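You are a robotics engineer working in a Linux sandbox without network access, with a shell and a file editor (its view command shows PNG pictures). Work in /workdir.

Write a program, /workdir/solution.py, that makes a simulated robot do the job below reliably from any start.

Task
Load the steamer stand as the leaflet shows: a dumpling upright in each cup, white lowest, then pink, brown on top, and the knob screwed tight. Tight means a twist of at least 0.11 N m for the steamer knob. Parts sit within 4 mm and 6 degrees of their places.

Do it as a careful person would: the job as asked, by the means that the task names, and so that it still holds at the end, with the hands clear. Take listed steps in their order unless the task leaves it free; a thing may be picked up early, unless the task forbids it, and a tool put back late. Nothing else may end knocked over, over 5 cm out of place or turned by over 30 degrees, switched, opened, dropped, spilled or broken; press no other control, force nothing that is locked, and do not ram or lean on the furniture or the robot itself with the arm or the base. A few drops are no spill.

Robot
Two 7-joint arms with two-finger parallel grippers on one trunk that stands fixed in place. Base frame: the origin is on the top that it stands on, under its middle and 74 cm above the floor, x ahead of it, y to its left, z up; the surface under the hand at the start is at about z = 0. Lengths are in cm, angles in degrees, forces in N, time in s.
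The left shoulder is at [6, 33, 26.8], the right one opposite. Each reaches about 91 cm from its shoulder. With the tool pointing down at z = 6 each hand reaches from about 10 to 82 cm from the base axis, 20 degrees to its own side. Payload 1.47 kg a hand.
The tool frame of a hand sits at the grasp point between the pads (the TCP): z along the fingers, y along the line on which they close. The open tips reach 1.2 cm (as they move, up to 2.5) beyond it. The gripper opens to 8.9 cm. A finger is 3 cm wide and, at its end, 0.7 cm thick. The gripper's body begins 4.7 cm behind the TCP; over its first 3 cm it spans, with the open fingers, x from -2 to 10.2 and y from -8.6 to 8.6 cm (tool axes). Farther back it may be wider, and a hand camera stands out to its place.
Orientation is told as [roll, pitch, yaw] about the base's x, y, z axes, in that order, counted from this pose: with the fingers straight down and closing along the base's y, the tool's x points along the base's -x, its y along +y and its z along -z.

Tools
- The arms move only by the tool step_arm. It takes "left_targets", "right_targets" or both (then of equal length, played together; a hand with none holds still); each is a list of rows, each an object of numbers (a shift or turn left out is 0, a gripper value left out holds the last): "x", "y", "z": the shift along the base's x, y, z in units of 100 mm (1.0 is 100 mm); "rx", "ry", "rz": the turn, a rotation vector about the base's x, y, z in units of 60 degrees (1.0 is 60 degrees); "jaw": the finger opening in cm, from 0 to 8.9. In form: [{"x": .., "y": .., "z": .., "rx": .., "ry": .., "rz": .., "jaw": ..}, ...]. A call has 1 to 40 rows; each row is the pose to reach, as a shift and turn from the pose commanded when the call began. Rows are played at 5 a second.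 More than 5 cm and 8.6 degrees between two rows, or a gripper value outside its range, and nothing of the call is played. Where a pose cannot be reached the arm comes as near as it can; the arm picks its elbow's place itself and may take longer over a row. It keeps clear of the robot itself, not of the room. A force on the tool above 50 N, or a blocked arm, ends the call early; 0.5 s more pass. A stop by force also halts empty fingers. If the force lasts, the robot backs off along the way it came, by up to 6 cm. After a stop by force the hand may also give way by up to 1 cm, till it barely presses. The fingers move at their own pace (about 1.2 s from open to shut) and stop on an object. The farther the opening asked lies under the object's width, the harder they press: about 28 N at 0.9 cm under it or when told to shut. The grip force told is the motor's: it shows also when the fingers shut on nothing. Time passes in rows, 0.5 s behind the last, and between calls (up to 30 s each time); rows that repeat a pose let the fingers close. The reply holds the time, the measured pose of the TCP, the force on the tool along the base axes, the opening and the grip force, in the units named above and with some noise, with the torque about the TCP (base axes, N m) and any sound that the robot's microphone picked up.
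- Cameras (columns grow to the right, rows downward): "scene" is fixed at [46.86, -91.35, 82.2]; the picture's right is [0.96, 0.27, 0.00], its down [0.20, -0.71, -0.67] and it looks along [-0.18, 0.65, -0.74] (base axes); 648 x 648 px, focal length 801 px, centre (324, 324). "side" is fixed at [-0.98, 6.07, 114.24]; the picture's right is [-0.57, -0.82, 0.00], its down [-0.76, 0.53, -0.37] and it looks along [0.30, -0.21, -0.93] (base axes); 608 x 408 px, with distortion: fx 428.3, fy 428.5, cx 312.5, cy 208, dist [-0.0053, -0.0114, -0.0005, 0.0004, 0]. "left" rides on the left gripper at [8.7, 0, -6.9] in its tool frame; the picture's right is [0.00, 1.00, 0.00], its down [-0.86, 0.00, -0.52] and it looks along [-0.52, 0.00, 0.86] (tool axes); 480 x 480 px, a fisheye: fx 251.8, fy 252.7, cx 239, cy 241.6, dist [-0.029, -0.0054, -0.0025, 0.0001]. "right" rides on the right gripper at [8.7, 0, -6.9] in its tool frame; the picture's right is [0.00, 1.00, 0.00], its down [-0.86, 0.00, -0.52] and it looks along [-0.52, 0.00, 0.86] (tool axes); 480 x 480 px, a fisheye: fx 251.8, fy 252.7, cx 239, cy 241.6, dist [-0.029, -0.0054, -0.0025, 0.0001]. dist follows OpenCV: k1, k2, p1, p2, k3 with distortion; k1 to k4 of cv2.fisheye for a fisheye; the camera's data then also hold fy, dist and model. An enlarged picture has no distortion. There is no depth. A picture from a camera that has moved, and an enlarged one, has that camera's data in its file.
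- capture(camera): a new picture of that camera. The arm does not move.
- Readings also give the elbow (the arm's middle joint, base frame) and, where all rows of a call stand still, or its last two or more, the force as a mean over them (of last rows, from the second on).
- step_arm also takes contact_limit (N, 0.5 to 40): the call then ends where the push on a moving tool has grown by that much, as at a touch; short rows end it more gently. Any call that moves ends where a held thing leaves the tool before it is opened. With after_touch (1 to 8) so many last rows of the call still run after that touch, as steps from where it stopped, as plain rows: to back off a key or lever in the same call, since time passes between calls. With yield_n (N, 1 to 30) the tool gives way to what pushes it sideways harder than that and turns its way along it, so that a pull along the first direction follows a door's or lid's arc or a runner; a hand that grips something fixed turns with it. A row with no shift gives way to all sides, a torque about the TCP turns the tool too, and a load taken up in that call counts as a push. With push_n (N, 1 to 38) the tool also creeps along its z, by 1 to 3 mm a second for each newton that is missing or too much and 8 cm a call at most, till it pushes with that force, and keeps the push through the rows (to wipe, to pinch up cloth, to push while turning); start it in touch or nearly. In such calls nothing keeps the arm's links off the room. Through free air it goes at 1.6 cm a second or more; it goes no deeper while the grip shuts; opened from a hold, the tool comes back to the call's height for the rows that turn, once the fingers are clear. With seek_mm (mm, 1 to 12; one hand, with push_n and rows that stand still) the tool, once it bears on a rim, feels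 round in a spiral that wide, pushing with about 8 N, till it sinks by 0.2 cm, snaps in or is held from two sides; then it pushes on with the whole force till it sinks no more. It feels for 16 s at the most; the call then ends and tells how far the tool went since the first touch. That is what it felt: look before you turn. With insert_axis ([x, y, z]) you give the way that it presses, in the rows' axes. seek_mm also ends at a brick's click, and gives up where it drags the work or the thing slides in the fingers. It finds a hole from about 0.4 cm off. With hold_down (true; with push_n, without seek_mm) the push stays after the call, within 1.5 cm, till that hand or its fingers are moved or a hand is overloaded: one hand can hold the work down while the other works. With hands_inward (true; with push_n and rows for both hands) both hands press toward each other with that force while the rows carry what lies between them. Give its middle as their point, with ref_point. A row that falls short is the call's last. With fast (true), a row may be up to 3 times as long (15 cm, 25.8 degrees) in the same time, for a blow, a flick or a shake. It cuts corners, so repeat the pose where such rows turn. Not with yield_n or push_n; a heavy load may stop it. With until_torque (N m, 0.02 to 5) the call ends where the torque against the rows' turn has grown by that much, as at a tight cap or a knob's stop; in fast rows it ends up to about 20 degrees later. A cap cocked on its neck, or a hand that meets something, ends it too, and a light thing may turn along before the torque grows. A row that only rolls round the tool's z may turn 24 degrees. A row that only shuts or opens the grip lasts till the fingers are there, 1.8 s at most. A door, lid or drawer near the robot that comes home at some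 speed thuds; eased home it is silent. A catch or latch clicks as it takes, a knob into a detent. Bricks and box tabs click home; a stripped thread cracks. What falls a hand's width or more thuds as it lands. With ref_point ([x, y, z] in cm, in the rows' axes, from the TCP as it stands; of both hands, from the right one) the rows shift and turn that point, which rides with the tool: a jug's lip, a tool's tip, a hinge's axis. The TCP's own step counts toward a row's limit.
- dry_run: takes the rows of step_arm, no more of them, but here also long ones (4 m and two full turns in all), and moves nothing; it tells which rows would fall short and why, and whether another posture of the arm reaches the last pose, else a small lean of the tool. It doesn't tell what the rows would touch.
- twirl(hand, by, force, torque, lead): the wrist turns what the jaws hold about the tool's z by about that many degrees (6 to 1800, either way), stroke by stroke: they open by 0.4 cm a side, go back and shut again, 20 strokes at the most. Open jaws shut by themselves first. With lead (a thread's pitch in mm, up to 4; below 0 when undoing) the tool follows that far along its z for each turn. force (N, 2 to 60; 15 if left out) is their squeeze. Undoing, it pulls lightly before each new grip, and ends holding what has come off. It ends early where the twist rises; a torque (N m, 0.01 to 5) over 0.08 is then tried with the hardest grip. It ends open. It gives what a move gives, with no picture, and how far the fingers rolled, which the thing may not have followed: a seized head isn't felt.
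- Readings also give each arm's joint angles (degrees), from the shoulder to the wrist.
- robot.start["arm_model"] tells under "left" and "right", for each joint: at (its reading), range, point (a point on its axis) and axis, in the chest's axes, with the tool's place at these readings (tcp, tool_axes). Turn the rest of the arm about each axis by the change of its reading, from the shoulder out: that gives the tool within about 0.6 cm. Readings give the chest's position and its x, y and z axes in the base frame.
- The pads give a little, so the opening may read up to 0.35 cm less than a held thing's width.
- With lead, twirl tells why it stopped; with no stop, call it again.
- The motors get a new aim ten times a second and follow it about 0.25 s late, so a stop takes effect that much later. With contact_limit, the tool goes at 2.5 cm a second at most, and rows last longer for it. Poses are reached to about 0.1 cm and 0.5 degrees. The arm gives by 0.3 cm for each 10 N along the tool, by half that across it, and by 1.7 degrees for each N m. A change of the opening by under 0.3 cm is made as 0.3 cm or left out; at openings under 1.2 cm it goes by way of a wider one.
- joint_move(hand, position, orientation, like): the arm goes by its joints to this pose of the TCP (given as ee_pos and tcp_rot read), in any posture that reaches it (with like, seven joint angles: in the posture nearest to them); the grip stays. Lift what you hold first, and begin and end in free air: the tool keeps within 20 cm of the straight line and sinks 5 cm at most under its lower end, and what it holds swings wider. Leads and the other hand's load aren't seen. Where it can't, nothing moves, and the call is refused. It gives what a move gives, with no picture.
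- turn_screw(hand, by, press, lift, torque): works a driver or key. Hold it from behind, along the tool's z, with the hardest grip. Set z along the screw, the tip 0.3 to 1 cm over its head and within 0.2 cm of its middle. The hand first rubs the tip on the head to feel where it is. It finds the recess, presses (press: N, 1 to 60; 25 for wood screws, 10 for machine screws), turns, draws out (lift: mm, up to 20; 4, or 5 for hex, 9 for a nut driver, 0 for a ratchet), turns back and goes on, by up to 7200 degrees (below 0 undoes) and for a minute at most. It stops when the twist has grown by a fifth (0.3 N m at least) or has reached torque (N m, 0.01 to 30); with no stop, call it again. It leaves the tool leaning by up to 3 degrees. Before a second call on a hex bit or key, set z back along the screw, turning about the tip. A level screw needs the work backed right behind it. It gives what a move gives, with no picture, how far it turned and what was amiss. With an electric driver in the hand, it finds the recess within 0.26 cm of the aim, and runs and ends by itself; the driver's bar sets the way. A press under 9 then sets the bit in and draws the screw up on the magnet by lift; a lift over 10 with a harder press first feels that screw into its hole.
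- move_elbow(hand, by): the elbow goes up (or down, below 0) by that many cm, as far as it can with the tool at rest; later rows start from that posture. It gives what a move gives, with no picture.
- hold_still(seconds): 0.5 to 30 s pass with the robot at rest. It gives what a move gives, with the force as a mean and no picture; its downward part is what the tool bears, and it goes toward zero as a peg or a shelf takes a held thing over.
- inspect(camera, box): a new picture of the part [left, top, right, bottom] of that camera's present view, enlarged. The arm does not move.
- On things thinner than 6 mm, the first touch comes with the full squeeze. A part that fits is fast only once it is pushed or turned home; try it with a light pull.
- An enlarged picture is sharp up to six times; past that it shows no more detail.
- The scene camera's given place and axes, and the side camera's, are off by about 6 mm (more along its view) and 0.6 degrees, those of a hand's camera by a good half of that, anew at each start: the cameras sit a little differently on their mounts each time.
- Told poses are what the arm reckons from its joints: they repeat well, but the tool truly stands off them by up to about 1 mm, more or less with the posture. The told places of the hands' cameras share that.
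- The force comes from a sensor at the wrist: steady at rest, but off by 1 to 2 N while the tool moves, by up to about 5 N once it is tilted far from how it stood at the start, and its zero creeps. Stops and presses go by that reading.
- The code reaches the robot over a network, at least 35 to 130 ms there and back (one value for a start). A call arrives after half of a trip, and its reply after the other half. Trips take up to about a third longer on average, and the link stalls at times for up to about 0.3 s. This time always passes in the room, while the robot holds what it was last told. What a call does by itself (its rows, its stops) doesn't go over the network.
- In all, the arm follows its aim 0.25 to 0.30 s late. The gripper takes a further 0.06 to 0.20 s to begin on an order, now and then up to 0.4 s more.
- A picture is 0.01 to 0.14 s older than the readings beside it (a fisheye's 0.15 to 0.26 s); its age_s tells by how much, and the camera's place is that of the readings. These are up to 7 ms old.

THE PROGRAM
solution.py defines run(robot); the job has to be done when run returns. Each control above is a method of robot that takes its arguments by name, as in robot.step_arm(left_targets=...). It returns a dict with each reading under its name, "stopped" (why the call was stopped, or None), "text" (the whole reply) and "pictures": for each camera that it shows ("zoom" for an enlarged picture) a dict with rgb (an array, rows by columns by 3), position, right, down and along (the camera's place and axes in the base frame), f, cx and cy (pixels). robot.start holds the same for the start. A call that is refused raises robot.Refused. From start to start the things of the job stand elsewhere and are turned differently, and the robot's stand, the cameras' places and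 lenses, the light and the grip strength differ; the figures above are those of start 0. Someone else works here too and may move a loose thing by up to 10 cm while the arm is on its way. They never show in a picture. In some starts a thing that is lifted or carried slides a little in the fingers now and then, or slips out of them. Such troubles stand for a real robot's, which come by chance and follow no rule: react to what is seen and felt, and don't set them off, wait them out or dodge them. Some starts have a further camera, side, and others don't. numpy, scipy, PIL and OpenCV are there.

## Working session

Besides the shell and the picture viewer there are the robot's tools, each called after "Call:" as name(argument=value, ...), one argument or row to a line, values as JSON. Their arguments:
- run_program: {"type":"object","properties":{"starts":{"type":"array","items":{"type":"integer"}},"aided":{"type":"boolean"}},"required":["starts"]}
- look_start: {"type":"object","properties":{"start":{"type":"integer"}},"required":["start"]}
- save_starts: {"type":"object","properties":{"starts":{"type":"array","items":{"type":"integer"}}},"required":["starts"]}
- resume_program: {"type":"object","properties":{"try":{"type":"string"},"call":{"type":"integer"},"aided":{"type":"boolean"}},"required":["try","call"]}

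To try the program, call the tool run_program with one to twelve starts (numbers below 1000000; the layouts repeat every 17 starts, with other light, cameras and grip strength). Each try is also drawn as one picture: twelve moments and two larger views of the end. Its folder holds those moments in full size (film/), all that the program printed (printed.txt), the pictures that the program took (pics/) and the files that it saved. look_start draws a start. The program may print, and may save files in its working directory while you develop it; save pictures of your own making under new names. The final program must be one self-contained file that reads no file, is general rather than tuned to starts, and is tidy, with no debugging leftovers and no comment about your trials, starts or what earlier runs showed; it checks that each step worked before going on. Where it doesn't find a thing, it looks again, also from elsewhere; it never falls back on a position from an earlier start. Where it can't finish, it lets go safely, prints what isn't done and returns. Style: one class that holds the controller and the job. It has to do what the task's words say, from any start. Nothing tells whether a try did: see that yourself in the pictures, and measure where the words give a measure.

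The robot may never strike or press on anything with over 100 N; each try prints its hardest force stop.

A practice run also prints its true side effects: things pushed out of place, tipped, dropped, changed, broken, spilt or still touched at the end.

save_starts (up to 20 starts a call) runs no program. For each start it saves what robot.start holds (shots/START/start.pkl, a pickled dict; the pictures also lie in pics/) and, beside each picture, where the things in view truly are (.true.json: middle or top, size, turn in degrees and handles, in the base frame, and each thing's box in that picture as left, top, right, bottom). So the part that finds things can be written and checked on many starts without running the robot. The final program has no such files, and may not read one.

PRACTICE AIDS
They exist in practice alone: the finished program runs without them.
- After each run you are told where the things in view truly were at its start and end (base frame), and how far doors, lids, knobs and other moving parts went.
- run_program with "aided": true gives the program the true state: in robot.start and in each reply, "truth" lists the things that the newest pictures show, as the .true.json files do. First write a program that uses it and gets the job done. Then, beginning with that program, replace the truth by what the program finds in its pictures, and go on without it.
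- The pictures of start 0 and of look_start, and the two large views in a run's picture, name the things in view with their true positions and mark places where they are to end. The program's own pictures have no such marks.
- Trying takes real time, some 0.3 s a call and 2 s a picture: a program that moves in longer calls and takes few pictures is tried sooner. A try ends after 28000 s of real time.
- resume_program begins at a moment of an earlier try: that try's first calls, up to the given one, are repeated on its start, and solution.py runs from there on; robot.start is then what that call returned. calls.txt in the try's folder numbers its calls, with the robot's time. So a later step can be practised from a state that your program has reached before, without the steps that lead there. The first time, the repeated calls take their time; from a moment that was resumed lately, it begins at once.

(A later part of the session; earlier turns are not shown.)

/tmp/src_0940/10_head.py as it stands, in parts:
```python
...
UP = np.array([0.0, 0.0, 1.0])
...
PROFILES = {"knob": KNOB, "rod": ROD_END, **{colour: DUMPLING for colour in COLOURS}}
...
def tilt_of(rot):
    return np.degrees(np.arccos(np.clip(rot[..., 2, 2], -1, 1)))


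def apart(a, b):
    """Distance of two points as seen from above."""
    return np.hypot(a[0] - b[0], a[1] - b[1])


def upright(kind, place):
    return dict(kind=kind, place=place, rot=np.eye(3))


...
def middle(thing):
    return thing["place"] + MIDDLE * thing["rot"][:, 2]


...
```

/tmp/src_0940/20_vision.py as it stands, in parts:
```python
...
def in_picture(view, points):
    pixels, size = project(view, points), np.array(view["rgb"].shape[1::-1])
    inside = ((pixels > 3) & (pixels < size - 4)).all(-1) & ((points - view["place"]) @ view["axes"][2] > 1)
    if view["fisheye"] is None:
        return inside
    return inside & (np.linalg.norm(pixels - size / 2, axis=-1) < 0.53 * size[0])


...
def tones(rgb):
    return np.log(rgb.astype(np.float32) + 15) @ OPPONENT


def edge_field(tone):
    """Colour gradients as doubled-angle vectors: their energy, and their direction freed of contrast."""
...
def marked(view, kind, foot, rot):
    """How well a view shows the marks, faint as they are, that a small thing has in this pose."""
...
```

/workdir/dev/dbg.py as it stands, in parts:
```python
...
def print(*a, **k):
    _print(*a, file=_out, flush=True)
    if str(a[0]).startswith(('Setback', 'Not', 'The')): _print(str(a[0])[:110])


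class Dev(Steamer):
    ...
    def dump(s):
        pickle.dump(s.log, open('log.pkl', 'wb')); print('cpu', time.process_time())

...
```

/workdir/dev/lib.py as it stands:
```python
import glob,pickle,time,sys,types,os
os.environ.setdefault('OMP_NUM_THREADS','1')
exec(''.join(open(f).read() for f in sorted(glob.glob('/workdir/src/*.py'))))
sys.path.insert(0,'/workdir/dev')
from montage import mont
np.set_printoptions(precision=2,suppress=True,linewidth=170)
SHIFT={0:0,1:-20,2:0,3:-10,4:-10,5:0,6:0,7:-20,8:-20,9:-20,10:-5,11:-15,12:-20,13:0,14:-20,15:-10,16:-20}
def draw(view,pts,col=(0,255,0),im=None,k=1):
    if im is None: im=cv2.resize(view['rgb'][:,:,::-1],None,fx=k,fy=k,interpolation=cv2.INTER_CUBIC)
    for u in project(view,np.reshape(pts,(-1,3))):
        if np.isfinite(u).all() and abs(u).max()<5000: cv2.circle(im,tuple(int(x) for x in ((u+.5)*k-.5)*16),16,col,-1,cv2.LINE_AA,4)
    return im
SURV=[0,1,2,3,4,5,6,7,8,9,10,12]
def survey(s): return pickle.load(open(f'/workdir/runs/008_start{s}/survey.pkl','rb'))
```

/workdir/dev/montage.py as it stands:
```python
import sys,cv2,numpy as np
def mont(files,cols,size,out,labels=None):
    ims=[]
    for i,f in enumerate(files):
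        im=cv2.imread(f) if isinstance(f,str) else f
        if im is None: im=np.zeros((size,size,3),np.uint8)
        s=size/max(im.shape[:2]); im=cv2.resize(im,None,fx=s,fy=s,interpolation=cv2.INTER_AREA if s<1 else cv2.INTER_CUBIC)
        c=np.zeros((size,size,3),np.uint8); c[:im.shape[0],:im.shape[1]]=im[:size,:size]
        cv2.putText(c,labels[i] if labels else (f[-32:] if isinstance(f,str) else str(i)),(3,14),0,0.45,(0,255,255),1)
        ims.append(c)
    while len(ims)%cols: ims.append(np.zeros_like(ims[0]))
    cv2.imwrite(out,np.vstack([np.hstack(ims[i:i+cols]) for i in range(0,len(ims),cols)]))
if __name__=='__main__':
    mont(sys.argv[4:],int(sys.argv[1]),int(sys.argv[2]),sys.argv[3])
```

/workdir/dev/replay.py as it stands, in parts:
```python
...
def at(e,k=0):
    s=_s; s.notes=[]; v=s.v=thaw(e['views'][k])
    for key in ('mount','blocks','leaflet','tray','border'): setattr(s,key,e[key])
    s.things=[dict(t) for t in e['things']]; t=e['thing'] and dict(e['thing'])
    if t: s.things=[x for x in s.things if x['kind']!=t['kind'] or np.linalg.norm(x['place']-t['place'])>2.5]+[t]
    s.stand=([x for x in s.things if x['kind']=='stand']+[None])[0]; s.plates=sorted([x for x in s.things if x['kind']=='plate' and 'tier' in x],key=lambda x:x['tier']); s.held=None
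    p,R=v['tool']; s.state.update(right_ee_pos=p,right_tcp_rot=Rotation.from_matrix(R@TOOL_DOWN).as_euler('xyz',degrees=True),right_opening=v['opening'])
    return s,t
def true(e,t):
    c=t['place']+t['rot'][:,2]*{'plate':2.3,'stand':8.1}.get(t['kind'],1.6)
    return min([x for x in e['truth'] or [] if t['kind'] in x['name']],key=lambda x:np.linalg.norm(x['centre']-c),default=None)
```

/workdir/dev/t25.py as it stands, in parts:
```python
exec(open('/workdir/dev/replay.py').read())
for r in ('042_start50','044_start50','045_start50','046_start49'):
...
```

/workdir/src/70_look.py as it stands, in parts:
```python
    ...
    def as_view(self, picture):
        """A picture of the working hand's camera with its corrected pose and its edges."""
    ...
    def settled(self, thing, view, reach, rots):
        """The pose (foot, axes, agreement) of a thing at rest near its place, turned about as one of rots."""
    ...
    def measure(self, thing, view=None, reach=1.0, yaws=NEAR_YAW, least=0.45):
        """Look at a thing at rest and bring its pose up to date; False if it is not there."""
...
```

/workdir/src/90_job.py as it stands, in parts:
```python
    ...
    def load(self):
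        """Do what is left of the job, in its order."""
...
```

View /tmp/v.png

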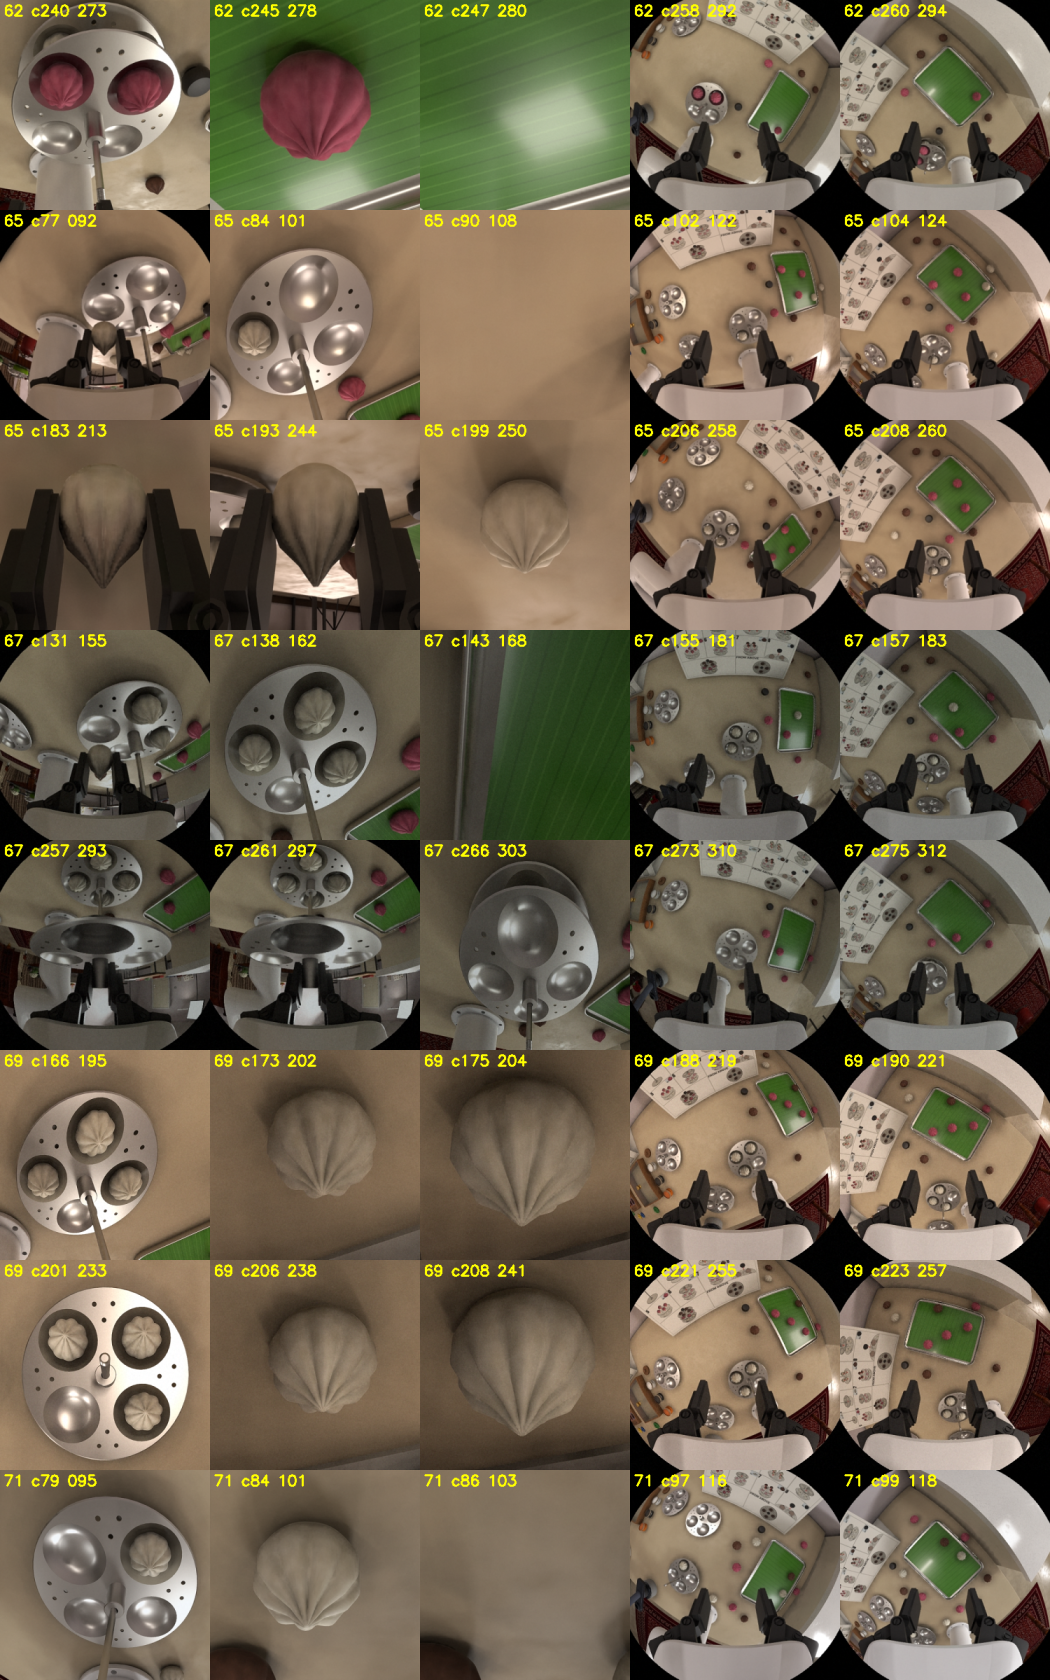

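```bash
cd /workdir && cat runs/048_start69/pics/204_zoom.json; echo; cat dev/show.py | head -60; cat dev/dbg.py; cat dev/e8.py; cat dev/build.sh; ls runs | awk -F_ '{print $1}' | sort -u | tr '\n' ' '; ls runs/04[0-6]*/*.pkl* 2>/dev/null | head -30; python -c "
import cv2; print(cv2.imread('/workdir/runs/048_start69/pics/204_zoom.png').shape)"
```

```text
{"position": [52.12, -72.03, 10.55], "right": [-0.8658, 0.5003, 0.0015], "down": [0.3165, 0.5454, 0.7761], "along": [0.3875, 0.6725, -0.6306], "f": 1275.4, "cx": 272.0, "cy": 280.5, "age_s": 0.181}
exec(open('/workdir/dev/lib.py').read())
def load(run): return pickle.load(open(glob.glob(f'/workdir/runs/{run}/log.pkl')[0],'rb'))
def thaw(v):
    rgb=cv2.imdecode(v['rgb'],1); return dict(v,rgb=rgb,**edge_field(tones(rgb)))
def show(run,ids,size=400):
    L=load(run); ims=[]
    for i in ids:
        e=L[i]; t=e['thing']
        for v in map(thaw,e['views']):
            im=draw(v,outline(t['kind'],t['place'],t['rot'],v['place'])[0] if t else np.zeros((1,3)),k=2)
            cv2.putText(im,'%s #%d %s'%(run[-8:],i,e['what']),(5,30),0,1,(0,255,255),2); ims.append(cv2.resize(im,(size,size),interpolation=cv2.INTER_AREA))
    return ims
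def sheet(ims,cols=3,out='/tmp/v.png'):
    while len(ims)%cols: ims.append(0*ims[0])
    cv2.imwrite(out,np.vstack([np.hstack(ims[i:i+cols]) for i in range(0,len(ims),cols)]))
if __name__=='__main__':
    ims=[]
    for a in sys.argv[1:]:
        r,i=a.split(':'); ims+=show(r,[int(x) for x in i.split(',')])
    sheet(ims)


import pickle, time
np.set_printoptions(precision=2, suppress=True, linewidth=190)
_out = open('log.txt', 'w'); _print = print
def print(*a, **k):
    _print(*a, file=_out, flush=True)
    if str(a[0]).startswith(('Setback', 'Not', 'The')): _print(str(a[0])[:110])


class Dev(Steamer):
    log = []; calls = 0

    def true_of(s, thing):
        name = {'plate': 'steamer plate', 'stand': 'steamer stand'}.get(thing['kind'], thing['kind'])
        L = [t for t in s.state.get('truth') or [] if name in t['name']]
        c = thing['place'] + thing['rot'][:, 2] * {'plate': 2.3, 'stand': 8.1, 'knob': 1.3}.get(thing['kind'], 1.6)
        return c, min(L, key=lambda t: np.linalg.norm(t['centre'] - c), default=None)

    def truth(s, thing):
        c, t = s.true_of(thing)
        if not t: return 'tilt %.0f' % tilt_of(thing['rot'])
        y = ' dyaw %.0f' % wrap(heading(thing['rot'][:, 0]) - t['yaw'], 90) if thing['kind'] == 'plate' else ''
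        return 'est-true %s tilt %.0f/%s%s' % (c - t['centre'], tilt_of(thing['rot']), t['tilt'], y)

    def slim(s, v):
        return {k: cv2.imencode('.jpg', x, [1, 96, cv2.IMWRITE_JPEG_SAMPLING_FACTOR, cv2.IMWRITE_JPEG_SAMPLING_FACTOR_444])[1] if k == 'rgb' else x for k, x in v.items() if k not in ('energy', 'direction')}

    def keep(s, what, thing, views, **k):
        s.log.append(dict(what=what, thing=thing and dict(thing), views=[s.slim(v) for v in views], things=[dict(t) for t in s.things if t is not thing and t is not s.held], truth=s.state.get('truth'), mount=s.mount, blocks=s.blocks, leaflet=s.leaflet, tray=s.tray, border=s.border, t=s.state['t'], **k))

    def note(s, what, *a):
        d = s.state; head = '%6.1f c%d %-8s' % (d['t'], s.calls, what)
        if what in ('measure', 'held'):
            print(head, '#%d' % len(s.log), a[0]['kind'], a[0]['place'], 'sup %.2f' % a[2], s.truth(a[0])); s.keep(what, a[0], [a[1]], support=a[2])
        elif what == 'calibrate': print(head, s.mount, len(a[1]), 'sup %.2f' % a[2], s.truth(a[0]))
        elif what == 'map':
            print(head, '#%d' % len(s.log), len(s.things), 'counter', np.array(s.blocks[3][1][1]), 'leaflet', s.leaflet[0][:2], ' '.join('%s(%.0f,%.0f)' % (t['kind'][:2], *t['place'][:2]) for t in s.things if 'tier' not in t or t is s.stand))
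            s.keep(what, None, a[0])
        elif what == 'lying':
            s.log[-1].setdefault('lying', []).append((dict(a[0]), a[1]))
            print(head, 'LYING' if a[3] > s.log[-1]['support'] + a[2] else 'no', 'tilt %.0f head %.0f sup %.2f upmarks %.2f merit %.2f' % (tilt_of(a[0]['rot']), heading(a[0]['rot'][:, 2]), *a[1:]), s.truth(a[0]))
        elif what == 'strays': print(head, '#%d' % len(s.log), len(a[1])); s.keep(what, a[0], a[1])
        elif what == 'askew': print(head, a[0]['place'], 'sup %.2f' % a[1], s.truth(a[0]))
        elif what == 'tint':
            if a[0] not in ('steel',) + COLOURS or a[0] == 'white' and a[1][2] < 0.045 or a[0] == 'steel' and a[1][2] > 0.018: print(head, *a)
        elif what == 'rod':
            print(head, '#%d' % len(s.log), a[0]['place'], 'vs stand', a[0]['place'][:2] - s.stand['place'][:2], 'sup %.2f' % a[2]); s.keep(what, a[0], [a[1]], support=a[2])
        elif what in ('placed', 'reviewed'):
            c, t = s.true_of(a[0]); P = s.true_of(s.top())[1]
            if t and P:
                cups = np.array(P['centre']) + CUPS @ turn(2, P['yaw']).T; off = min((t['centre'] - cups)[:, :2], key=np.linalg.norm); R = s.pose('right')[1]
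                print(head, 'seen %.2f' % apart(a[0]['place'], a[1]), 'off %.2f' % np.linalg.norm(off), 'out %.2f side %.2f' % (off @ np.cross(R[:, 1], UP)[:2], off @ R[:2, 1]), 'tilt', t['tilt'], 'z', t['centre'][2])
            else: print(head, 'seen %.2f' % apart(a[0]['place'], a[1]), 'tilt %.0f' % tilt_of(a[0]['rot']))
        elif what == 'filled':
            try:
                s.go_and_look(s.stand['place'], s.top()['place'][2] + 27, -20, -3); s.settle()
                print(head, '#%d' % len(s.log)); s.keep(what, s.top(), [s.enlarge(s.top()['place'] + 2 * UP, 9)])
            except Setback: print(head, 'no view')
        else:
            print(head, a[0]['kind'] if a and isinstance(a[0], dict) else '', *[x for x in a if not isinstance(x, dict)], 'w', d['right_opening'], 'g', d['right_grasp_force'], 'F', d['right_contact_force'], 'T', d['right_ft_torque'])

    def save(s, name='state.pkl'):
        pickle.dump({k: v for k, v in s.__dict__.items() if k not in ('robot', 'state')} | dict(st={k: v for k, v in s.state.items() if k != 'pictures'}), open(name, 'wb'))
        print('SAVED', name, 't', s.state['t'], 'call', s.calls)

    @classmethod
    def restore(c, robot, path):
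        s = c.__new__(c); d = pickle.load(open(path, 'rb')); s.__dict__.update(d); s.robot = robot; s.state = dict(d['st']); s.state.update(robot.start); return s

    def dump(s):
        pickle.dump(s.log, open('log.pkl', 'wb')); print('cpu', time.process_time())

    def call(s, name, **a):
        try: r = Steamer.call(s, name, **a)
        except s.robot.Refused as e:
            print('       REFUSED', name, str(e)[:200], s.joints('right'), np.array(a.get('like', []))); raise
        s.calls += 1
        if name == 'joint_move' and abs(s.joints(a['hand']) - a['like']).max() > 12: print('       POSTURE', s.joints(a['hand']), np.array(a['like']))
        if r.get('stopped'): print('%6.1f c%d   STOP' % (r['t'], s.calls), name, r['stopped'][:95], r['right_ee_pos'], 'w', r['right_opening'], 'g', r['right_grasp_force'])
        for l in r.get('text', '').split('\n'):
            if 'sound' in l.lower() or 'heard' in l.lower(): print('       SOUND', l[:150])
        return r

    def route(s, hand, a, b, barred, lean):
        t = time.process_time(); c = Steamer.route(s, hand, a, b, barred, lean)
        if c is None or len(c) > 5 or time.process_time() - t > 3: print('       ROUTE', c and len(c), a, b, s.travel_gap(hand, np.array([a, b])), '%.1fs' % (time.process_time() - t))
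        return c


class Job(Dev):
    def fill(s, colour):
        if not s.stacked(colour) and EMPTY:
            things = s.things; print('EMPTY review'); s.things = [t for t in things if t['kind'] != colour]; n = len(s.things); s.review(s.top()); print('EMPTY found', len(s.things) - n); s.things = things
        Dev.fill(s, colour)
    def get_bearings(s):
        Dev.get_bearings(s); s.save('state%d.pkl' % s.calls)
EMPTY = True
def run(robot):
    s = Job(robot)
    try: s.work()
    finally: s.dump()
#!/bin/bash
# usage: build.sh [dev scripts...]
cd /workdir; cat src/*.py "$@" > solution.py; python -m pyflakes solution.py 2>/dev/null; python -c "import ast;ast.parse(open('solution.py').read())"
002 003 004 005 006 007 008 009 010 011 012 013 014 015 016 017 018 019 020 021 022 023 024 025 026 027 028 029 030 031 032 033 034 035 036 037 038 039 040 041 042 043 044 045 046 047 048 runs/040_start1/log.pkl
runs/040_start1/state64.pkl
runs/040_start10/log.pkl
runs/040_start10/state71.pkl
runs/040_start2/log.pkl
runs/040_start2/state62.pkl
runs/040_start3/log.pkl
runs/040_start3/state63.pkl
runs/040_start5/log.pkl
runs/040_start5/state62.pkl
runs/040_start6/log.pkl
runs/040_start6/state71.pkl
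runs/040_start9/log.pkl
runs/040_start9/state89.pkl
runs/041_start44/log.pkl
runs/041_start44/state246.pkl
runs/041_start44/state26.pkl
runs/041_start44/state342.pkl
runs/041_start44/state619.pkl
runs/041_start44/state67.pkl
runs/041_start46/log.pkl
runs/041_start46/state159.pkl
runs/041_start46/state194.pkl
runs/041_start46/state230.pkl
runs/041_start46/state265.pkl
runs/041_start46/state29.pkl
runs/041_start46/state313.pkl
runs/041_start46/state347.pkl
runs/041_start46/state87.pkl
runs/041_start47/log.pkl
(480, 480, 3)
```

```bash
cd /workdir && cat src/10_head.py src/30_class.py src/60_move.py; nproc
```

```text
"""Load the steamer stand: three plates, four dumplings on each, then the knob.

Lengths are in cm and angles in degrees, in the robot's base frame. The right arm does the work
and its hand camera does the looking; the left arm keeps out of the way.
"""
import cv2
import numpy as np
from scipy.optimize import least_squares
from scipy.spatial.transform import Rotation

UP = np.array([0.0, 0.0, 1.0])
TOOL_DOWN = np.diag([-1.0, 1.0, -1.0])

# The parts. Heights count from a part's foot; profiles are rows of (height, radius).
FOOT_RADIUS, FOOT_TOP, COLLAR_TOP, ROD_RADIUS, ROD_TOP = 6.2, 0.35, 1.2, 0.3, 16.2
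PLATE_RADIUS, DECK, HUB_RADIUS, HUB_TOP = 7.8, 1.4, 0.9, 4.6
CUP_CIRCLE, CUP_RADIUS, CUP_FLOOR = 4.7, 2.7, 0.26
KNOB_SEAT = COLLAR_TOP + 3 * HUB_TOP
DUMPLING = np.array([(0.0, 1.13), (0.33, 1.56), (0.85, 1.74), (1.55, 1.73), (2.3, 1.32), (2.93, 0.58), (3.5, 0.08)])
KNOB = np.array([(0.0, 0.9), (0.55, 0.9), (0.97, 1.5), (2.2, 1.5), (2.6, 1.2)])
ROD_END = np.array([(0.0, 0.3), (1.03, 0.3), (1.2, 0.19)])
COLOURS = ("white", "pink", "brown")
COUNTS = {"plate": 3, "knob": 1, **{colour: 4 for colour in COLOURS}}
PROFILES = {"knob": KNOB, "rod": ROD_END, **{colour: DUMPLING for colour in COLOURS}}
# Small things: the height of their middle, and the tilts that they lie at on a flat top when toppled.
MIDDLE, TOPPLED = 1.4, {"knob": (54, 90, 127, 180), **{colour: (137,) for colour in COLOURS}}
# In a cup, or on other things, they also come to rest at these.
WEDGED = (35, 70, 110)
# The tilts from which things stand up by themselves.
RIGHTING = {"knob": 20, "plate": 20, **{colour: 42 for colour in COLOURS}}
# Finger openings: to come round a thing, to hold it, to let it go, and the range that it holds them at.
JAWS = {"plate": (3.6, 0.0, 3.2, (1.3, 2.1)), "stand": (3.0, 0.0, 3.0, (0.2, 1.0)), "knob": (4.4, 0.0, 4.0, (2.3, 3.4)),
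        **{colour: (4.6, 2.55, 3.8, (2.4, 3.6)) for colour in COLOURS}}
# Sides to come from. A hub has eight flats: it keeps its turn in the fingers only on a flat or on a corner.
AZIMUTHS, HUB_AZIMUTHS = np.arange(0, 360, 10.0), np.arange(0, 360, 22.5)
# The turns at which a plate is looked for; it is the same again after a quarter turn.
NEAR_YAW, ANY_YAW = np.arange(-9, 10, 3.0), np.arange(-45, 45, 3.0)
# Grips, best first: the hand's lean, a height on the thing's axis, the tool's x and z there, and a cost.
DUMPLING_GRIPS = [(tilt, height, 0.85, 2.45, cost) for tilt, height, cost in (
    (20, 0.85, 0), (14, 0.85, 0), (27, 0.85, 0.5), (33, 0.85, 1), (14, 1.1, 4))]
GRIPS = {"plate": [(37, 4.05, -0.3, 1.0, 0)], "stand": [(25, ROD_TOP - 2.5, 0, 1.0, 0)],
         "knob": [(tilt, 1.0, 0, 2.45, tilt / 20) for tilt in (0, 12, 24, 33)],
         **{colour: DUMPLING_GRIPS for colour in COLOURS}}
# How far the hand can lean at the table: away from its camera, and toward it.
LEANS = (-62, -54, -44, -30, -15, 0, 15, 30, 37, 43)
# Where a toppled thing's middle is held, in the tool frame.
PINCH = np.array([0, 0, 1.95])
# How high over a cup's floor a dumpling is let go, and how far the opening fingers draw it toward the hand.
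DROPS, DRAW = (0.5, 0.8, 1.05), 0.15
# Aims round the rod's end, the likeliest first: along the line of sight, and across it.
PECKS = sorted(((0.11 * i, 0.11 * j) for i in range(-2, 3) for j in range(-2, 3) if i * i + j * j <= 5),
               key=lambda aim: np.hypot(aim[0], 1.3 * aim[1]))
# The knob is run down in strokes, then tightened to a twist (N m) under a push (N) that keeps the stand still.
STROKE, TWIST, PUSH = 90.0, 0.22, 13.0
# How far the hand moves aside for each newton that it drags the knob with.
GIVE = 0.012

# Colours are logarithmic (brightness, red - green, yellow - blue) and count from the table's.
OPPONENT = np.array([[1, 1, 1], [4, -4, 0], [2, 2, -4]], np.float32).T / 3
TONES = {"white": (0.13, -0.06, -0.1), "pink": (-0.33, 0.72, -0.06), "brown": (-0.8, 0.28, 0.14),
         "knob": (-0.8, -0.06, -0.2)}
# On a plate they count from its steel.
TINTS = {"steel": (0, 0, 0), "white": (0, 0.02, 0.058), "pink": (-0.5, 0.82, 0.12), "brown": (-0.9, 0.37, 0.34),
         "knob": (-1.1, 0, 0)}
TONE_SPREAD = np.array([0.3, 0.07, 0.05])

# The surroundings.
TRAY_HALF, TRAY_CORNER, TRAY_RIM, TRAY_FLOOR = np.array([14.0, 10.5]), 2.0, (1.0, 1.4), 0.4
LEAFLET_WIDTH, LEAFLET_RISE = 43.0, np.array([15.0, 0.0, 26.0])
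COUNTER_TOP, COUNTER_SLAB, COUNTER_GAP = 16.7, 3.1, 2.0
MAST = [((-12, -3.5, 0), (8.5, 3.5, 12)), ((-60, -3, 0), (2.5, 3, 130))]
# The solid parts of an arm's base, as upright cylinders (ahead of its axis, radius, bottom, top).
PEDESTAL = np.array([(0, 6.4, -9, 3.3), (1.8, 6.4, 3.3, 8.9), (1.1, 6.0, 8.9, 20), (-7, 3.5, -9, 8)])
MAP_PITCH = 0.2
PARKED = np.array([-35.0, -30, 0, 120, 0, 90, 0])

# Arm links as rows of balls, with all joints at zero, from the shoulder:
# (link, first centre, last centre, first radius, last radius, count).
LINKS = [
    (0, (0, 0, -24), (0, 0, -13), 5.9, 5.8, 5),
    (0, (0, 0, -30), (0, 0, -30), 7.4, 7.4, 1),
    (0, (-7, 0, -22), (-7, 0, -22), 3.5, 3.5, 1),
    (1, (0, 0, -10), (0, 0, 0), 4.8, 5.2, 4),
    (2, (0, 7.5, 0), (0, 7, 13), 5.0, 4.8, 4),
    (2, (0, 2, 13.5), (0, 0, 18), 5.0, 4.9, 2),
    (3, (0, 0, 21), (5.25, 0, 29.3), 4.9, 5.2, 3),
    (4, (5.25, -7, 29.3), (-2.5, -6, 39), 4.6, 4.6, 4),
    (4, (-2.5, -1, 41), (-2.5, 0, 46), 4.8, 4.6, 2),
    (5, (-2.5, 0, 49), (-2.5, -6, 56), 4.5, 3.6, 3),
    (5, (-2.5, -6.5, 59.5), (-2.5, -5.5, 63.55), 3.4, 4.2, 2),
    (6, (-2.5, 0, 63.55), (-10.1, 0, 62), 4.6, 4.8, 3),
    (6, (-10.1, 0, 65), (-10.1, 0, 71), 4.2, 4.0, 3),
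]
# Hand body, side box, camera and its bracket as rows of balls in the tool frame.
HAND_BODY = [
    ((0.3, -3, -6.9), (0.3, 3, -6.9), 2.5, 2.5, 4),
    ((-1.5, -4, -5.3), (-1.5, 4, -5.3), 0.6, 0.6, 7),
    ((0.3, -2.3, -10), (0.3, 2.3, -10), 3.1, 3.1, 3),
    ((0, -1.4, -13.5), (0, 1.4, -13.5), 3.8, 3.8, 2),
    ((0, -4.3, -16.5), (0, -4.3, -16.5), 1.4, 1.4, 1),
    ((-4.9, -2, -8.8), (-4.9, 2, -8.8), 0.9, 0.9, 5),
    ((-4.7, -1.6, -11.1), (-4.7, 1.6, -11.1), 1.3, 1.3, 3),
    ((4.2, 0, -11.9), (7.4, 0, -9.7), 0.9, 0.9, 4),
    ((9.2, 0, -8.2), (9.2, 0, -8.2), 2.2, 2.2, 1),
]


def unit(v):
    v = np.asarray(v, float)
    return v / np.maximum(np.linalg.norm(v, axis=-1, keepdims=True), 1e-12)


def turn(axis, degrees):
    """Rotation matrices about base axis 0, 1 or 2."""
    a = np.radians(np.asarray(degrees, float))
    i, j = (axis + 1) % 3, (axis + 2) % 3
    m = np.zeros(a.shape + (3, 3))
    m[..., axis, axis] = 1
    m[..., i, i] = m[..., j, j] = np.cos(a)
    m[..., j, i] = np.sin(a)
    m[..., i, j] = -np.sin(a)
    return m


def spun(vector):
    """Rotation matrix of a rotation vector."""
    return Rotation.from_rotvec(vector, degrees=True).as_matrix()


def heading(v):
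    return np.degrees(np.arctan2(v[1], v[0]))


def tilt_of(rot):
    return np.degrees(np.arccos(np.clip(rot[..., 2, 2], -1, 1)))


def apart(a, b):
    """Distance of two points as seen from above."""
    return np.hypot(a[0] - b[0], a[1] - b[1])


def upright(kind, place):
    return dict(kind=kind, place=place, rot=np.eye(3))


def named(thing):
    return thing["kind"] + " dumpling" * (thing["kind"] in COLOURS)


def middle(thing):
    return thing["place"] + MIDDLE * thing["rot"][:, 2]


def toppled(thing):
    return bool(thing["kind"] in TOPPLED and tilt_of(thing["rot"]) > 20)


def propped(thing):
    """Whether a loose plate lies partly or wholly on something else."""
    return bool(thing["kind"] == "plate" and "tier" not in thing
                and (thing["place"][2] > 0.2 or tilt_of(thing["rot"]) > 0.1))


def underside(kind, rot):
    """Height of a thing's lowest point, counted from its foot."""
    if kind not in PROFILES:
        return 0.0
    heights, radii = PROFILES[kind].T
    return (heights * rot[2, 2] - radii * np.hypot(*rot[:2, 2])).min()


def resting(kind, spot, rot):
    """The foot of a thing with these axes that rests on a spot, its middle above it."""
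    return spot - MIDDLE * rot[:, 2] * [1, 1, 0] - underside(kind, rot) * UP


def spot_under(thing):
    return np.r_[middle(thing)[:2], thing["place"][2] + underside(thing["kind"], thing["rot"])]


def pivots(pivot, *turns):
    """Rows of shift and turn for turns (axis, degrees) about a point, which counts from a thing's foot."""
    return [np.r_[np.cross(pivot, axis * np.radians(size)), axis * size] for axis, size in turns]


def leaning(azimuth, tilt):
    """Tool pointing down, its camera toward azimuth, the hand leaning that way by tilt."""
    return turn(2, np.asarray(azimuth) - 180) @ turn(1, -np.asarray(tilt)) @ TOOL_DOWN


def wrap(angle, period=360.0):
    return (angle + period / 2) % period - period / 2


def ring(radius, angles, z=0.0):
    a = np.radians(np.asarray(angles, float))
    return np.stack([radius * np.cos(a), radius * np.sin(a), z + 0 * a], -1)


def balls(first, last, r_first, r_last, count):
    return np.linspace([*first, r_first], [*last, r_last], count)


def outside(side, above):
    """Distance from a prism, given the distances beyond its side and beyond its ends."""
    return np.hypot(np.maximum(side, 0), np.maximum(above, 0)) + np.minimum(np.maximum(side, above), 0)


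def crowding(gap, plenty):
    """Cost of a gap: none when it is plenty, forbidding when there is none."""
    return 2 * np.clip(1 - gap / plenty, 0, 1) ** 2 + 99 * (gap < 0)


def fingertip(opening):
    """How far the fingertips reach beyond the TCP at this opening."""
    return -3.0 + np.sqrt(5.5 ** 2 - (opening / 2 - 0.9) ** 2)


def hand_balls(opening):
    """Balls (x, y, z, radius) that cover the hand, in the tool frame."""
    tip, rows = fingertip(opening), [balls(*row) for row in HAND_BODY]
    for s in (-1, 1):
        pad, back = s * (opening / 2 + 0.35), s * (opening / 2 + 0.75)
        rows += [balls((-1.25, pad, tip - 0.35), (1.25, pad, tip - 0.35), 0.38, 0.38, 5),
                 balls((-1.25, pad, tip - 1.2), (-1.25, pad, tip - 3.5), 0.4, 0.4, 3),
                 balls((1.25, pad, tip - 1.2), (1.25, pad, tip - 3.5), 0.4, 0.4, 3),
                 balls((0, back, tip - 1.5), (0, back, tip - 3.5), 0.8, 0.8, 3),
                 balls((0, back + s * 0.3, tip - 4.8), (0, back + s * 3.2, tip - 7.5), 1.4, 1.2, 3)]
    return np.vstack(rows)


class Setback(Exception):
    """A step did not work out; the job looks again and tries anew."""


class Steamer:
    """Controller of both arms, and the job.

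    A thing is a dict of its kind, the place of its foot and its axes (rot). Those on the stand
    have a tier, and the one in the fingers has its foot and axes in the tool frame (in_hand).
    """

    def __init__(self, robot):
        self.robot, self.state, self.hand = robot, dict(robot.start), "right"
        self.rng = np.random.default_rng(0)
        self.arm = {hand: self.read_arm_model(hand) for hand in ("left", "right")}
        self.mount = np.zeros(6)
        self.wide = self.as_view(robot.start["pictures"][self.hand])
        self.things, self.plates, self.twist = [], [], 0.0
        # The most parts that the stack has had, and how many tries in a row have not added to that.
        self.reached, self.stalled = -1, 0
        self.stand = self.held = self.tray = self.leaflet = self.border = None
        # Until the room is mapped, the hand keeps high and away from the far wall.
        self.blocks = MAST + [((73, -300, 0), (200, 300, 200)), ((48, -300, 44), (200, -63, 200)),
                              ((60, -300, 0), (200, 300, 27))]
        self.clutter = 17.0

    # ------------------------------------------------------------------ moving

    def call(self, name, **arguments):
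        reply = getattr(self.robot, name)(**arguments)
        self.state.update(reply)
        return reply

    def joints(self, hand):
        return np.array(self.state[hand + "_joint angles"])

    def opening(self, hand):
        return self.state[hand + "_opening"]

    def force(self):
        return np.array(self.state[self.hand + "_contact_force"])

    def pose(self, hand):
        rot = Rotation.from_euler("xyz", self.state[hand + "_tcp_rot"], degrees=True).as_matrix()
        return np.array(self.state[hand + "_ee_pos"]), rot @ TOOL_DOWN

    def travel(self, hand, goal):
        """Go to a posture by the joints, round whatever is in the way; False if there is no way."""
        barred = []
        while len(barred) < 4:
            chain = self.route(hand, self.joints(hand), goal, barred, 50)
            if chain is None and self.held is not None:
                chain = self.route(hand, self.joints(hand), goal, barred, 180)
            if chain is None:
                break
            try:
                for leg in zip(chain, chain[1:]):
                    self.swing(hand, *leg)
                return True
            except self.robot.Refused:
                barred.append(np.array(leg))
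        return False

    def travel_to_any(self, hand, q):
        """Go to the easiest of several postures."""
        if len(q):
            cost = (self.awkwardness(hand, q) + crowding(self.travel_gap(hand, q), 2.0)
                    + np.linalg.norm(q - self.joints(hand), axis=1) / 250)
            for k in np.argsort(cost)[:12:4]:
                if cost[k] < 6 and self.travel(hand, q[k]):
                    return
        raise Setback("the %s arm cannot get there" % hand)

    def swing(self, hand, start, goal):
        """One joint-wise leg, halved until the tool keeps near the straight line."""
        if abs(goal - start).max() < 0.5:
            return
        places, rots = self.tool_at(hand, np.linspace(start, goal, 13))
        if (np.linalg.norm(places - np.linspace(places[0], places[-1], 13), axis=1).max() > 14
                or places[:, 2].min() < places[[0, -1], 2].min() - 3):
            self.swing(hand, start, (start + goal) / 2)
            self.swing(hand, (start + goal) / 2, goal)
            return
        angles = Rotation.from_matrix(rots[-1] @ TOOL_DOWN).as_euler("xyz", degrees=True)
        reply = self.call("joint_move", hand=hand, position=places[-1].tolist(), orientation=angles.tolist(),
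                          like=goal.tolist())
        if reply["stopped"]:
            raise Setback("the %s arm was stopped: %s" % (hand, reply["stopped"]))

    def rows(self, shift, spin=(0, 0, 0), pace=2.0, twist=5.0, rest=0):
        """Rows along a straight line, pace cm and twist degrees apart; spin is a rotation vector."""
        count = int(max(1, np.ceil(np.linalg.norm(shift) / pace), np.ceil(np.linalg.norm(spin) / twist)))
        count = min(count, 40 - rest)
        whole = np.r_[np.asarray(shift) / 10, np.asarray(spin) / 60]
        return [dict(zip(("x", "y", "z", "rx", "ry", "rz"), (whole * min(k / count, 1)).tolist()))
                for k in range(1, count + rest + 1)]

    def step(self, rows, **options):
        """Play rows with the working hand; True if the call ended early."""
        return bool(self.call("step_arm", **{self.hand + "_targets": rows}, **options)["stopped"])

    def glide(self, place, rot=None, pace=2.0, twist=5.0, rest=0, **options):
        """Move the working hand along a straight line to a pose; True if a touch that was asked for ended it."""
        here, facing = self.pose(self.hand)
        spin = np.zeros(3) if rot is None else Rotation.from_matrix(rot @ facing.T).as_rotvec(degrees=True)
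        stopped = self.step(self.rows(place - here, spin, pace, twist, rest), **options)
        if stopped and not options:
            raise Setback("the hand was stopped: " + self.state["stopped"])
        if not stopped and np.linalg.norm(self.pose(self.hand)[0] - place) > 0.6:
            raise Setback("the hand fell short of its aim")
        return stopped

    def shift(self, by, **options):
        return self.glide(self.pose(self.hand)[0] + by, **options)

    def set_jaw(self, opening):
        """Drive the fingers to an opening and wait until they are at rest."""
        for _ in range(8):
            before = self.opening(self.hand)
            if not self.step([{"jaw": float(opening)}]) and abs(self.opening(self.hand) - before) < 0.07:
                break

    def settle(self):
        self.call("hold_still", seconds=0.5)

2
```

```bash
cd /workdir && cat dev/lib.py && cat > dev/t28.py <<'E'
exec(open('/workdir/dev/replay.py').read()); import json
np.set_printoptions(precision=2,suppress=True,linewidth=200)
def view_of(path,k=1.0):
    j=json.load(open(path.replace('.png','.json'))); rgb=cv2.imread(path)[...,::-1].copy()
    if k!=1: rgb=cv2.resize(rgb,None,fx=k,fy=k,interpolation=cv2.INTER_AREA)
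    p=dict(j,rgb=rgb,f=j['f']*k,cx=(j['cx']+.5)*k-.5,cy=(j['cy']+.5)*k-.5)
    return _s.as_view(p)
_s.unhidden=lambda view,points,things: in_picture(view,points)
def test(path,kind='white',reach=0.8):
    out=[]
    for k in (1,0.5,1/3,0.25):
        v=view_of(path,k); n=len(v['rgb'])
        ray=np.r_[((n-1)/2-v['centre'])/v['focal'],1]@v['axes']; c=v['place']+ray*(1.4-v['place'][2])/ray[2]
        best=None
        for z in (-0.4,0,0.4):
            c=v['place']+ray*(1.4+z-v['place'][2])/ray[2]
            t=upright(kind,c-1.4*UP); _s.things=[t]
            f=_s.settled(t,v,reach,[np.eye(3)])
            if best is None or f[2]>best[2]: best=f
        out.append('%.2f/%.2f %s'%(best[2],marked(v,kind,best[0],best[1]),best[0]))
    print(path[-32:],'scale %.0f'%(v['focal'][0]*4/np.linalg.norm(c-v['place'])),*out)
if __name__=='__main__':
    for a in '68/136 68/139 68/172 68/174 68/209 68/211 68/299 69/202 69/204 69/238 69/241 65/250 71/101 62/278 68/579 - 62/280 65/108 67/168 71/103 68/581'.split():
        if a=='-': print('empty'); continue
        s,p=a.split('/'); test(f'runs/048_start{s}/pics/{p}_zoom.png')
E
python dev/t28.py
```

```text
import glob,pickle,time,sys,types,os
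os.environ.setdefault('OMP_NUM_THREADS','1')
exec(''.join(open(f).read() for f in sorted(glob.glob('/workdir/src/*.py'))))
sys.path.insert(0,'/workdir/dev')
from montage import mont
np.set_printoptions(precision=2,suppress=True,linewidth=170)
SHIFT={0:0,1:-20,2:0,3:-10,4:-10,5:0,6:0,7:-20,8:-20,9:-20,10:-5,11:-15,12:-20,13:0,14:-20,15:-10,16:-20}
def draw(view,pts,col=(0,255,0),im=None,k=1):
    if im is None: im=cv2.resize(view['rgb'][:,:,::-1],None,fx=k,fy=k,interpolation=cv2.INTER_CUBIC)
    for u in project(view,np.reshape(pts,(-1,3))):
        if np.isfinite(u).all() and abs(u).max()<5000: cv2.circle(im,tuple(int(x) for x in ((u+.5)*k-.5)*16),16,col,-1,cv2.LINE_AA,4)
    return im
SURV=[0,1,2,3,4,5,6,7,8,9,10,12]
def survey(s): return pickle.load(open(f'/workdir/runs/008_start{s}/survey.pkl','rb'))
ns/048_start68/pics/136_zoom.png scale 69 0.62/0.67 [ 30.59 -56.76   0.  ] 0.83/0.67 [ 30.59 -56.78   0.  ] 0.88/0.66 [ 30.59 -56.8    0.  ] 0.89/0.64 [ 30.58 -56.82   0.  ]
ns/048_start68/pics/139_zoom.png scale 95 0.46/0.64 [ 30.59 -56.82   0.  ] 0.76/0.65 [ 30.6  -56.83   0.  ] 0.84/0.63 [ 30.59 -56.83   0.  ] 0.84/0.62 [ 30.59 -56.84   0.  ]
ns/048_start68/pics/172_zoom.png scale 70 0.59/0.73 [ 30.58 -56.44   0.4 ] 0.80/0.71 [ 30.56 -56.74   0.  ] 0.86/0.72 [ 30.57 -56.77   0.  ] 0.88/0.70 [ 30.57 -56.33   0.4 ]
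ns/048_start68/pics/174_zoom.png scale 95 0.47/0.63 [ 30.57 -56.37   0.4 ] 0.75/0.62 [ 30.57 -56.79   0.  ] 0.82/0.61 [ 30.57 -56.8    0.  ] 0.82/0.60 [ 30.59 -56.83   0.  ]
ns/048_start68/pics/209_zoom.png scale 69 0.57/0.68 [ 30.57 -56.74   0.  ] 0.79/0.67 [ 30.56 -56.73   0.  ] 0.85/0.67 [ 30.56 -56.28   0.4 ] 0.87/0.66 [ 30.56 -56.75   0.  ]
ns/048_start68/pics/211_zoom.png scale 95 0.47/0.63 [ 30.62 -56.81   0.  ] 0.74/0.63 [ 30.63 -56.84   0.  ] 0.81/0.61 [ 30.63 -56.84   0.  ] 0.83/0.59 [ 30.63 -56.85   0.  ]
ns/048_start68/pics/299_zoom.png scale 59 0.63/0.74 [28.37  3.57 -0.4 ] 0.76/0.74 [28.37  3.51 -0.4 ] 0.75/0.76 [28.56  3.63  0.  ] 0.74/0.73 [28.54  3.61  0.  ]
ns/048_start69/pics/202_zoom.png scale 69 0.45/0.63 [ 57.58 -63.37   0.4 ] 0.71/0.62 [ 57.7  -63.03   0.  ] 0.79/0.59 [ 57.73 -63.04   0.  ] 0.80/0.55 [ 57.73 -63.03   0.  ]
ns/048_start69/pics/204_zoom.png scale 95 0.36/0.70 [ 58.07 -62.81  -0.4 ] 0.66/0.77 [ 57.77 -63.08   0.  ] 0.72/0.77 [ 57.75 -63.06   0.  ] 0.72/0.76 [ 57.75 -63.04   0.  ]
ns/048_start69/pics/238_zoom.png scale 70 0.47/0.67 [ 57.67 -63.02   0.  ] 0.72/0.66 [ 57.75 -63.     0.  ] 0.78/0.63 [ 57.76 -62.98   0.  ] 0.78/0.60 [ 57.75 -62.96   0.  ]
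ns/048_start69/pics/241_zoom.png scale 95 0.48/0.75 [ 57.68 -63.08   0.  ] 0.74/0.75 [ 57.7  -63.05   0.  ] 0.79/0.76 [ 57.73 -63.01   0.  ] 0.77/0.77 [ 57.77 -62.95   0.  ]
ns/048_start65/pics/250_zoom.png scale 60 0.78/0.82 [ 43.25 -31.06   0.  ] 0.77/0.82 [ 43.01 -31.28  -0.4 ] 0.74/0.72 [ 43.26 -31.18  -0.4 ] 0.69/0.69 [ 43.3  -31.17  -0.4 ]
ns/048_start71/pics/101_zoom.png scale 72 0.79/0.79 [ 45.95 -29.83  -0.4 ] 0.86/0.78 [ 45.94 -29.83  -0.4 ] 0.85/0.76 [ 45.92 -29.85  -0.4 ] 0.83/0.73 [ 45.89 -29.86  -0.4 ]
ns/048_start62/pics/278_zoom.png scale 69 0.79/0.76 [ 29.42 -54.86   0.4 ] 0.89/0.76 [ 29.42 -54.85   0.4 ] 0.91/0.75 [ 29.41 -54.85   0.4 ] 0.92/0.73 [ 29.4  -54.84   0.4 ]
ns/048_start68/pics/579_zoom.png scale 69 0.81/0.73 [ 19.74 -48.63   0.  ] 0.91/0.74 [ 19.74 -48.63   0.  ] 0.91/0.73 [ 19.73 -48.62   0.  ] 0.90/0.71 [ 19.73 -48.62   0.  ]
empty
ns/048_start62/pics/280_zoom.png scale 91 0.20/-0.07 [ 28.11 -55.17  -0.4 ] 0.28/-0.01 [ 28.77 -55.71   0.4 ] 0.30/-0.04 [ 28.49 -55.48   0.  ] 0.28/-0.06 [ 28.59 -55.49   0.  ]
ns/048_start65/pics/108_zoom.png scale 70 0.13/0.10 [  4.23 -53.73  -0.4 ] 0.17/0.11 [  4.37 -53.7   -0.4 ] 0.19/0.11 [  4.67 -54.26   0.4 ] 0.22/0.13 [  4.68 -54.25   0.4 ]
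ns/048_start67/pics/168_zoom.png scale 67 0.20/0.10 [ 49.41 -61.43   0.4 ] 0.19/0.13 [ 49.54 -61.48  -0.4 ] 0.17/0.12 [ 49.58 -61.49  -0.4 ] 0.14/0.12 [ 49.55 -62.16   0.4 ]
ns/048_start71/pics/103_zoom.png scale 102 0.15/0.11 [ 46.08 -29.49   0.4 ] 0.21/-0.16 [ 46.6  -30.02   0.4 ] 0.24/-0.18 [ 46.59 -30.01   0.4 ] 0.23/-0.06 [ 47.21 -29.8    0.4 ]
ns/048_start68/pics/581_zoom.png scale 93 0.29/0.06 [ 20.38 -49.24   0.  ] 0.29/0.07 [ 20.39 -49.24   0.  ] 0.28/0.09 [ 20.39 -49.24   0.  ] 0.26/0.12 [ 19.76 -49.29  -0.4 ]
```

```bash
cd /workdir && cat > dev/t29.py <<'E'
exec(open('/workdir/dev/replay.py').read())
def shrunk(v,k):
    if k==1: return v
    rgb=cv2.resize(v['rgb'],None,fx=k,fy=k,interpolation=cv2.INTER_AREA)
    return dict(v,rgb=rgb,focal=v['focal']*k,centre=(v['centre']+.5)*k-.5,**edge_field(tones(rgb)))
part=int(sys.argv[1]); R=[]; rng=np.random.default_rng(part)
files=sorted(glob.glob('/workdir/runs/0[34]*/log.pkl'))[part::2]
for f in files:
    try: L=pickle.load(open(f,'rb'))
    except Exception: continue
    for i,e in enumerate(L):
        t=e['thing']
        if e['what']!='measure' or t['kind'] not in PROFILES or 'tier' in t or not e['truth']: continue
        v=e['views'][0]
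        if v['fisheye'] is not None: continue
        sc=v['focal'][0]/np.linalg.norm(middle(t)-v['place'])
        if sc<45: continue
        tr=true(e,t)
        near=tr is not None and apart(tr['centre'],middle(t))<2.0
        if near and tr['tilt']<5 and t['kind']!='knob' and rng.random()>(0.3 if t['kind']=='white' else 0.08): continue
        row=dict(run=f.split('/')[-2],i=i,kind=t['kind'],near=near,tilt=tr['tilt'] if near else -1,sc=sc)
        jit=np.r_[rng.uniform(-.15,.15,2),0]
        for k in (1,0.5):
            s,t=at(e); s.v=shrunk(s.v,k); t['place']=t['place']+jit
            ok=s.measure(t,s.v,0.5 if sc>85 and row['tilt']<5 else 1.2)
            c=t['place']+t['rot'][:,2]*(1.3 if t['kind']=='knob' else 1.6)
            row[k]=dict(ok=ok,sup=s.notes[0][3],tilt=tilt_of(t['rot']),err=c-tr['centre'] if near else None,place=c)
        R.append(row)
    pickle.dump(R,open(f'/tmp/t29_{part}.pkl','wb'))
print(len(R))
E
(timeout 560 python dev/t29.py 0 & timeout 560 python dev/t29.py 1; wait)
cat > /tmp/r.py <<'E'
import pickle,numpy as np
np.set_printoptions(precision=2,suppress=True)
R=sum([pickle.load(open(f'/tmp/t29_{p}.pkl','rb')) for p in (0,1)],[])
for kind in ('white','pink','brown','knob'):
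  for name,f in (('up',lambda r:0<=r['tilt']<10),('top',lambda r:r['tilt']>=10),('none',lambda r:r['tilt']<0)):
    Q=[r for r in R if r['kind']==kind and f(r)]
    if not Q: continue
    for k in (1,0.5):
        s='%s %s n=%d k=%.1f ok %d sup %s'%(kind,name,len(Q),k,sum(r[k]['ok'] for r in Q),np.quantile([r[k]['sup'] for r in Q],[0,.05,.5,.95,1]))
        if name!='none': s+=' err %s tiltwrong %d'%(np.quantile([np.hypot(*r[k]['err'][:2]) for r in Q],[.5,.9,1]),sum(abs(r[k]['tilt']-r['tilt'])>20 for r in Q))
        s+=' diff %s'%np.quantile([np.hypot(*(r[k]['place']-r[1]['place'])[:2]) for r in Q],[.5,.9,1])
        print(s)
E
python /tmp/r.py
```

```text
white up n=76 k=1.0 ok 76 sup [0.52 0.57 0.73 0.85 0.89] err [0.06 0.11 0.15] tiltwrong 0 diff [0. 0. 0.]
white up n=76 k=0.5 ok 76 sup [0.66 0.75 0.82 0.9  0.92] err [0.06 0.13 0.27] tiltwrong 0 diff [0.01 0.02 0.28]
white top n=47 k=1.0 ok 46 sup [0.   0.   0.22 0.64 0.74] err [0.12 0.48 1.72] tiltwrong 13 diff [0. 0. 0.]
white top n=47 k=0.5 ok 47 sup [0.   0.   0.34 0.78 0.84] err [0.16 0.49 1.7 ] tiltwrong 16 diff [0.04 0.33 0.81]
white none n=17 k=1.0 ok 7 sup [0.   0.   0.39 0.57 0.66] diff [0. 0. 0.]
white none n=17 k=0.5 ok 12 sup [0.   0.   0.47 0.69 0.82] diff [0.43 1.   1.31]
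pink up n=14 k=1.0 ok 14 sup [0.83 0.83 0.89 0.93 0.93] err [0.06 0.11 0.17] tiltwrong 0 diff [0. 0. 0.]
pink up n=14 k=0.5 ok 14 sup [0.88 0.89 0.93 0.96 0.97] err [0.06 0.1  0.17] tiltwrong 0 diff [0.   0.02 0.02]
pink top n=10 k=1.0 ok 10 sup [0.   0.   0.44 0.73 0.75] err [0.26 0.51 0.56] tiltwrong 2 diff [0. 0. 0.]
pink top n=10 k=0.5 ok 10 sup [0.   0.   0.45 0.77 0.82] err [0.19 0.36 0.57] tiltwrong 4 diff [0.01 0.42 0.44]
brown up n=12 k=1.0 ok 12 sup [0.65 0.69 0.86 0.9  0.91] err [0.05 0.12 0.14] tiltwrong 0 diff [0. 0. 0.]
brown up n=12 k=0.5 ok 12 sup [0.79 0.82 0.9  0.94 0.94] err [0.06 0.12 0.14] tiltwrong 0 diff [0.   0.03 0.04]
brown top n=8 k=1.0 ok 8 sup [0.   0.   0.1  0.79 0.81] err [0.13 0.39 0.56] tiltwrong 3 diff [0. 0. 0.]
brown top n=8 k=0.5 ok 8 sup [0.   0.   0.   0.86 0.88] err [0.13 0.44 0.45] tiltwrong 2 diff [0.04 0.17 0.19]
knob none n=136 k=1.0 ok 136 sup [0.43 0.49 0.94 0.98 0.98] diff [0. 0. 0.]
knob none n=136 k=0.5 ok 136 sup [0.47 0.58 0.97 0.99 0.99] diff [0.   0.03 0.64]
```

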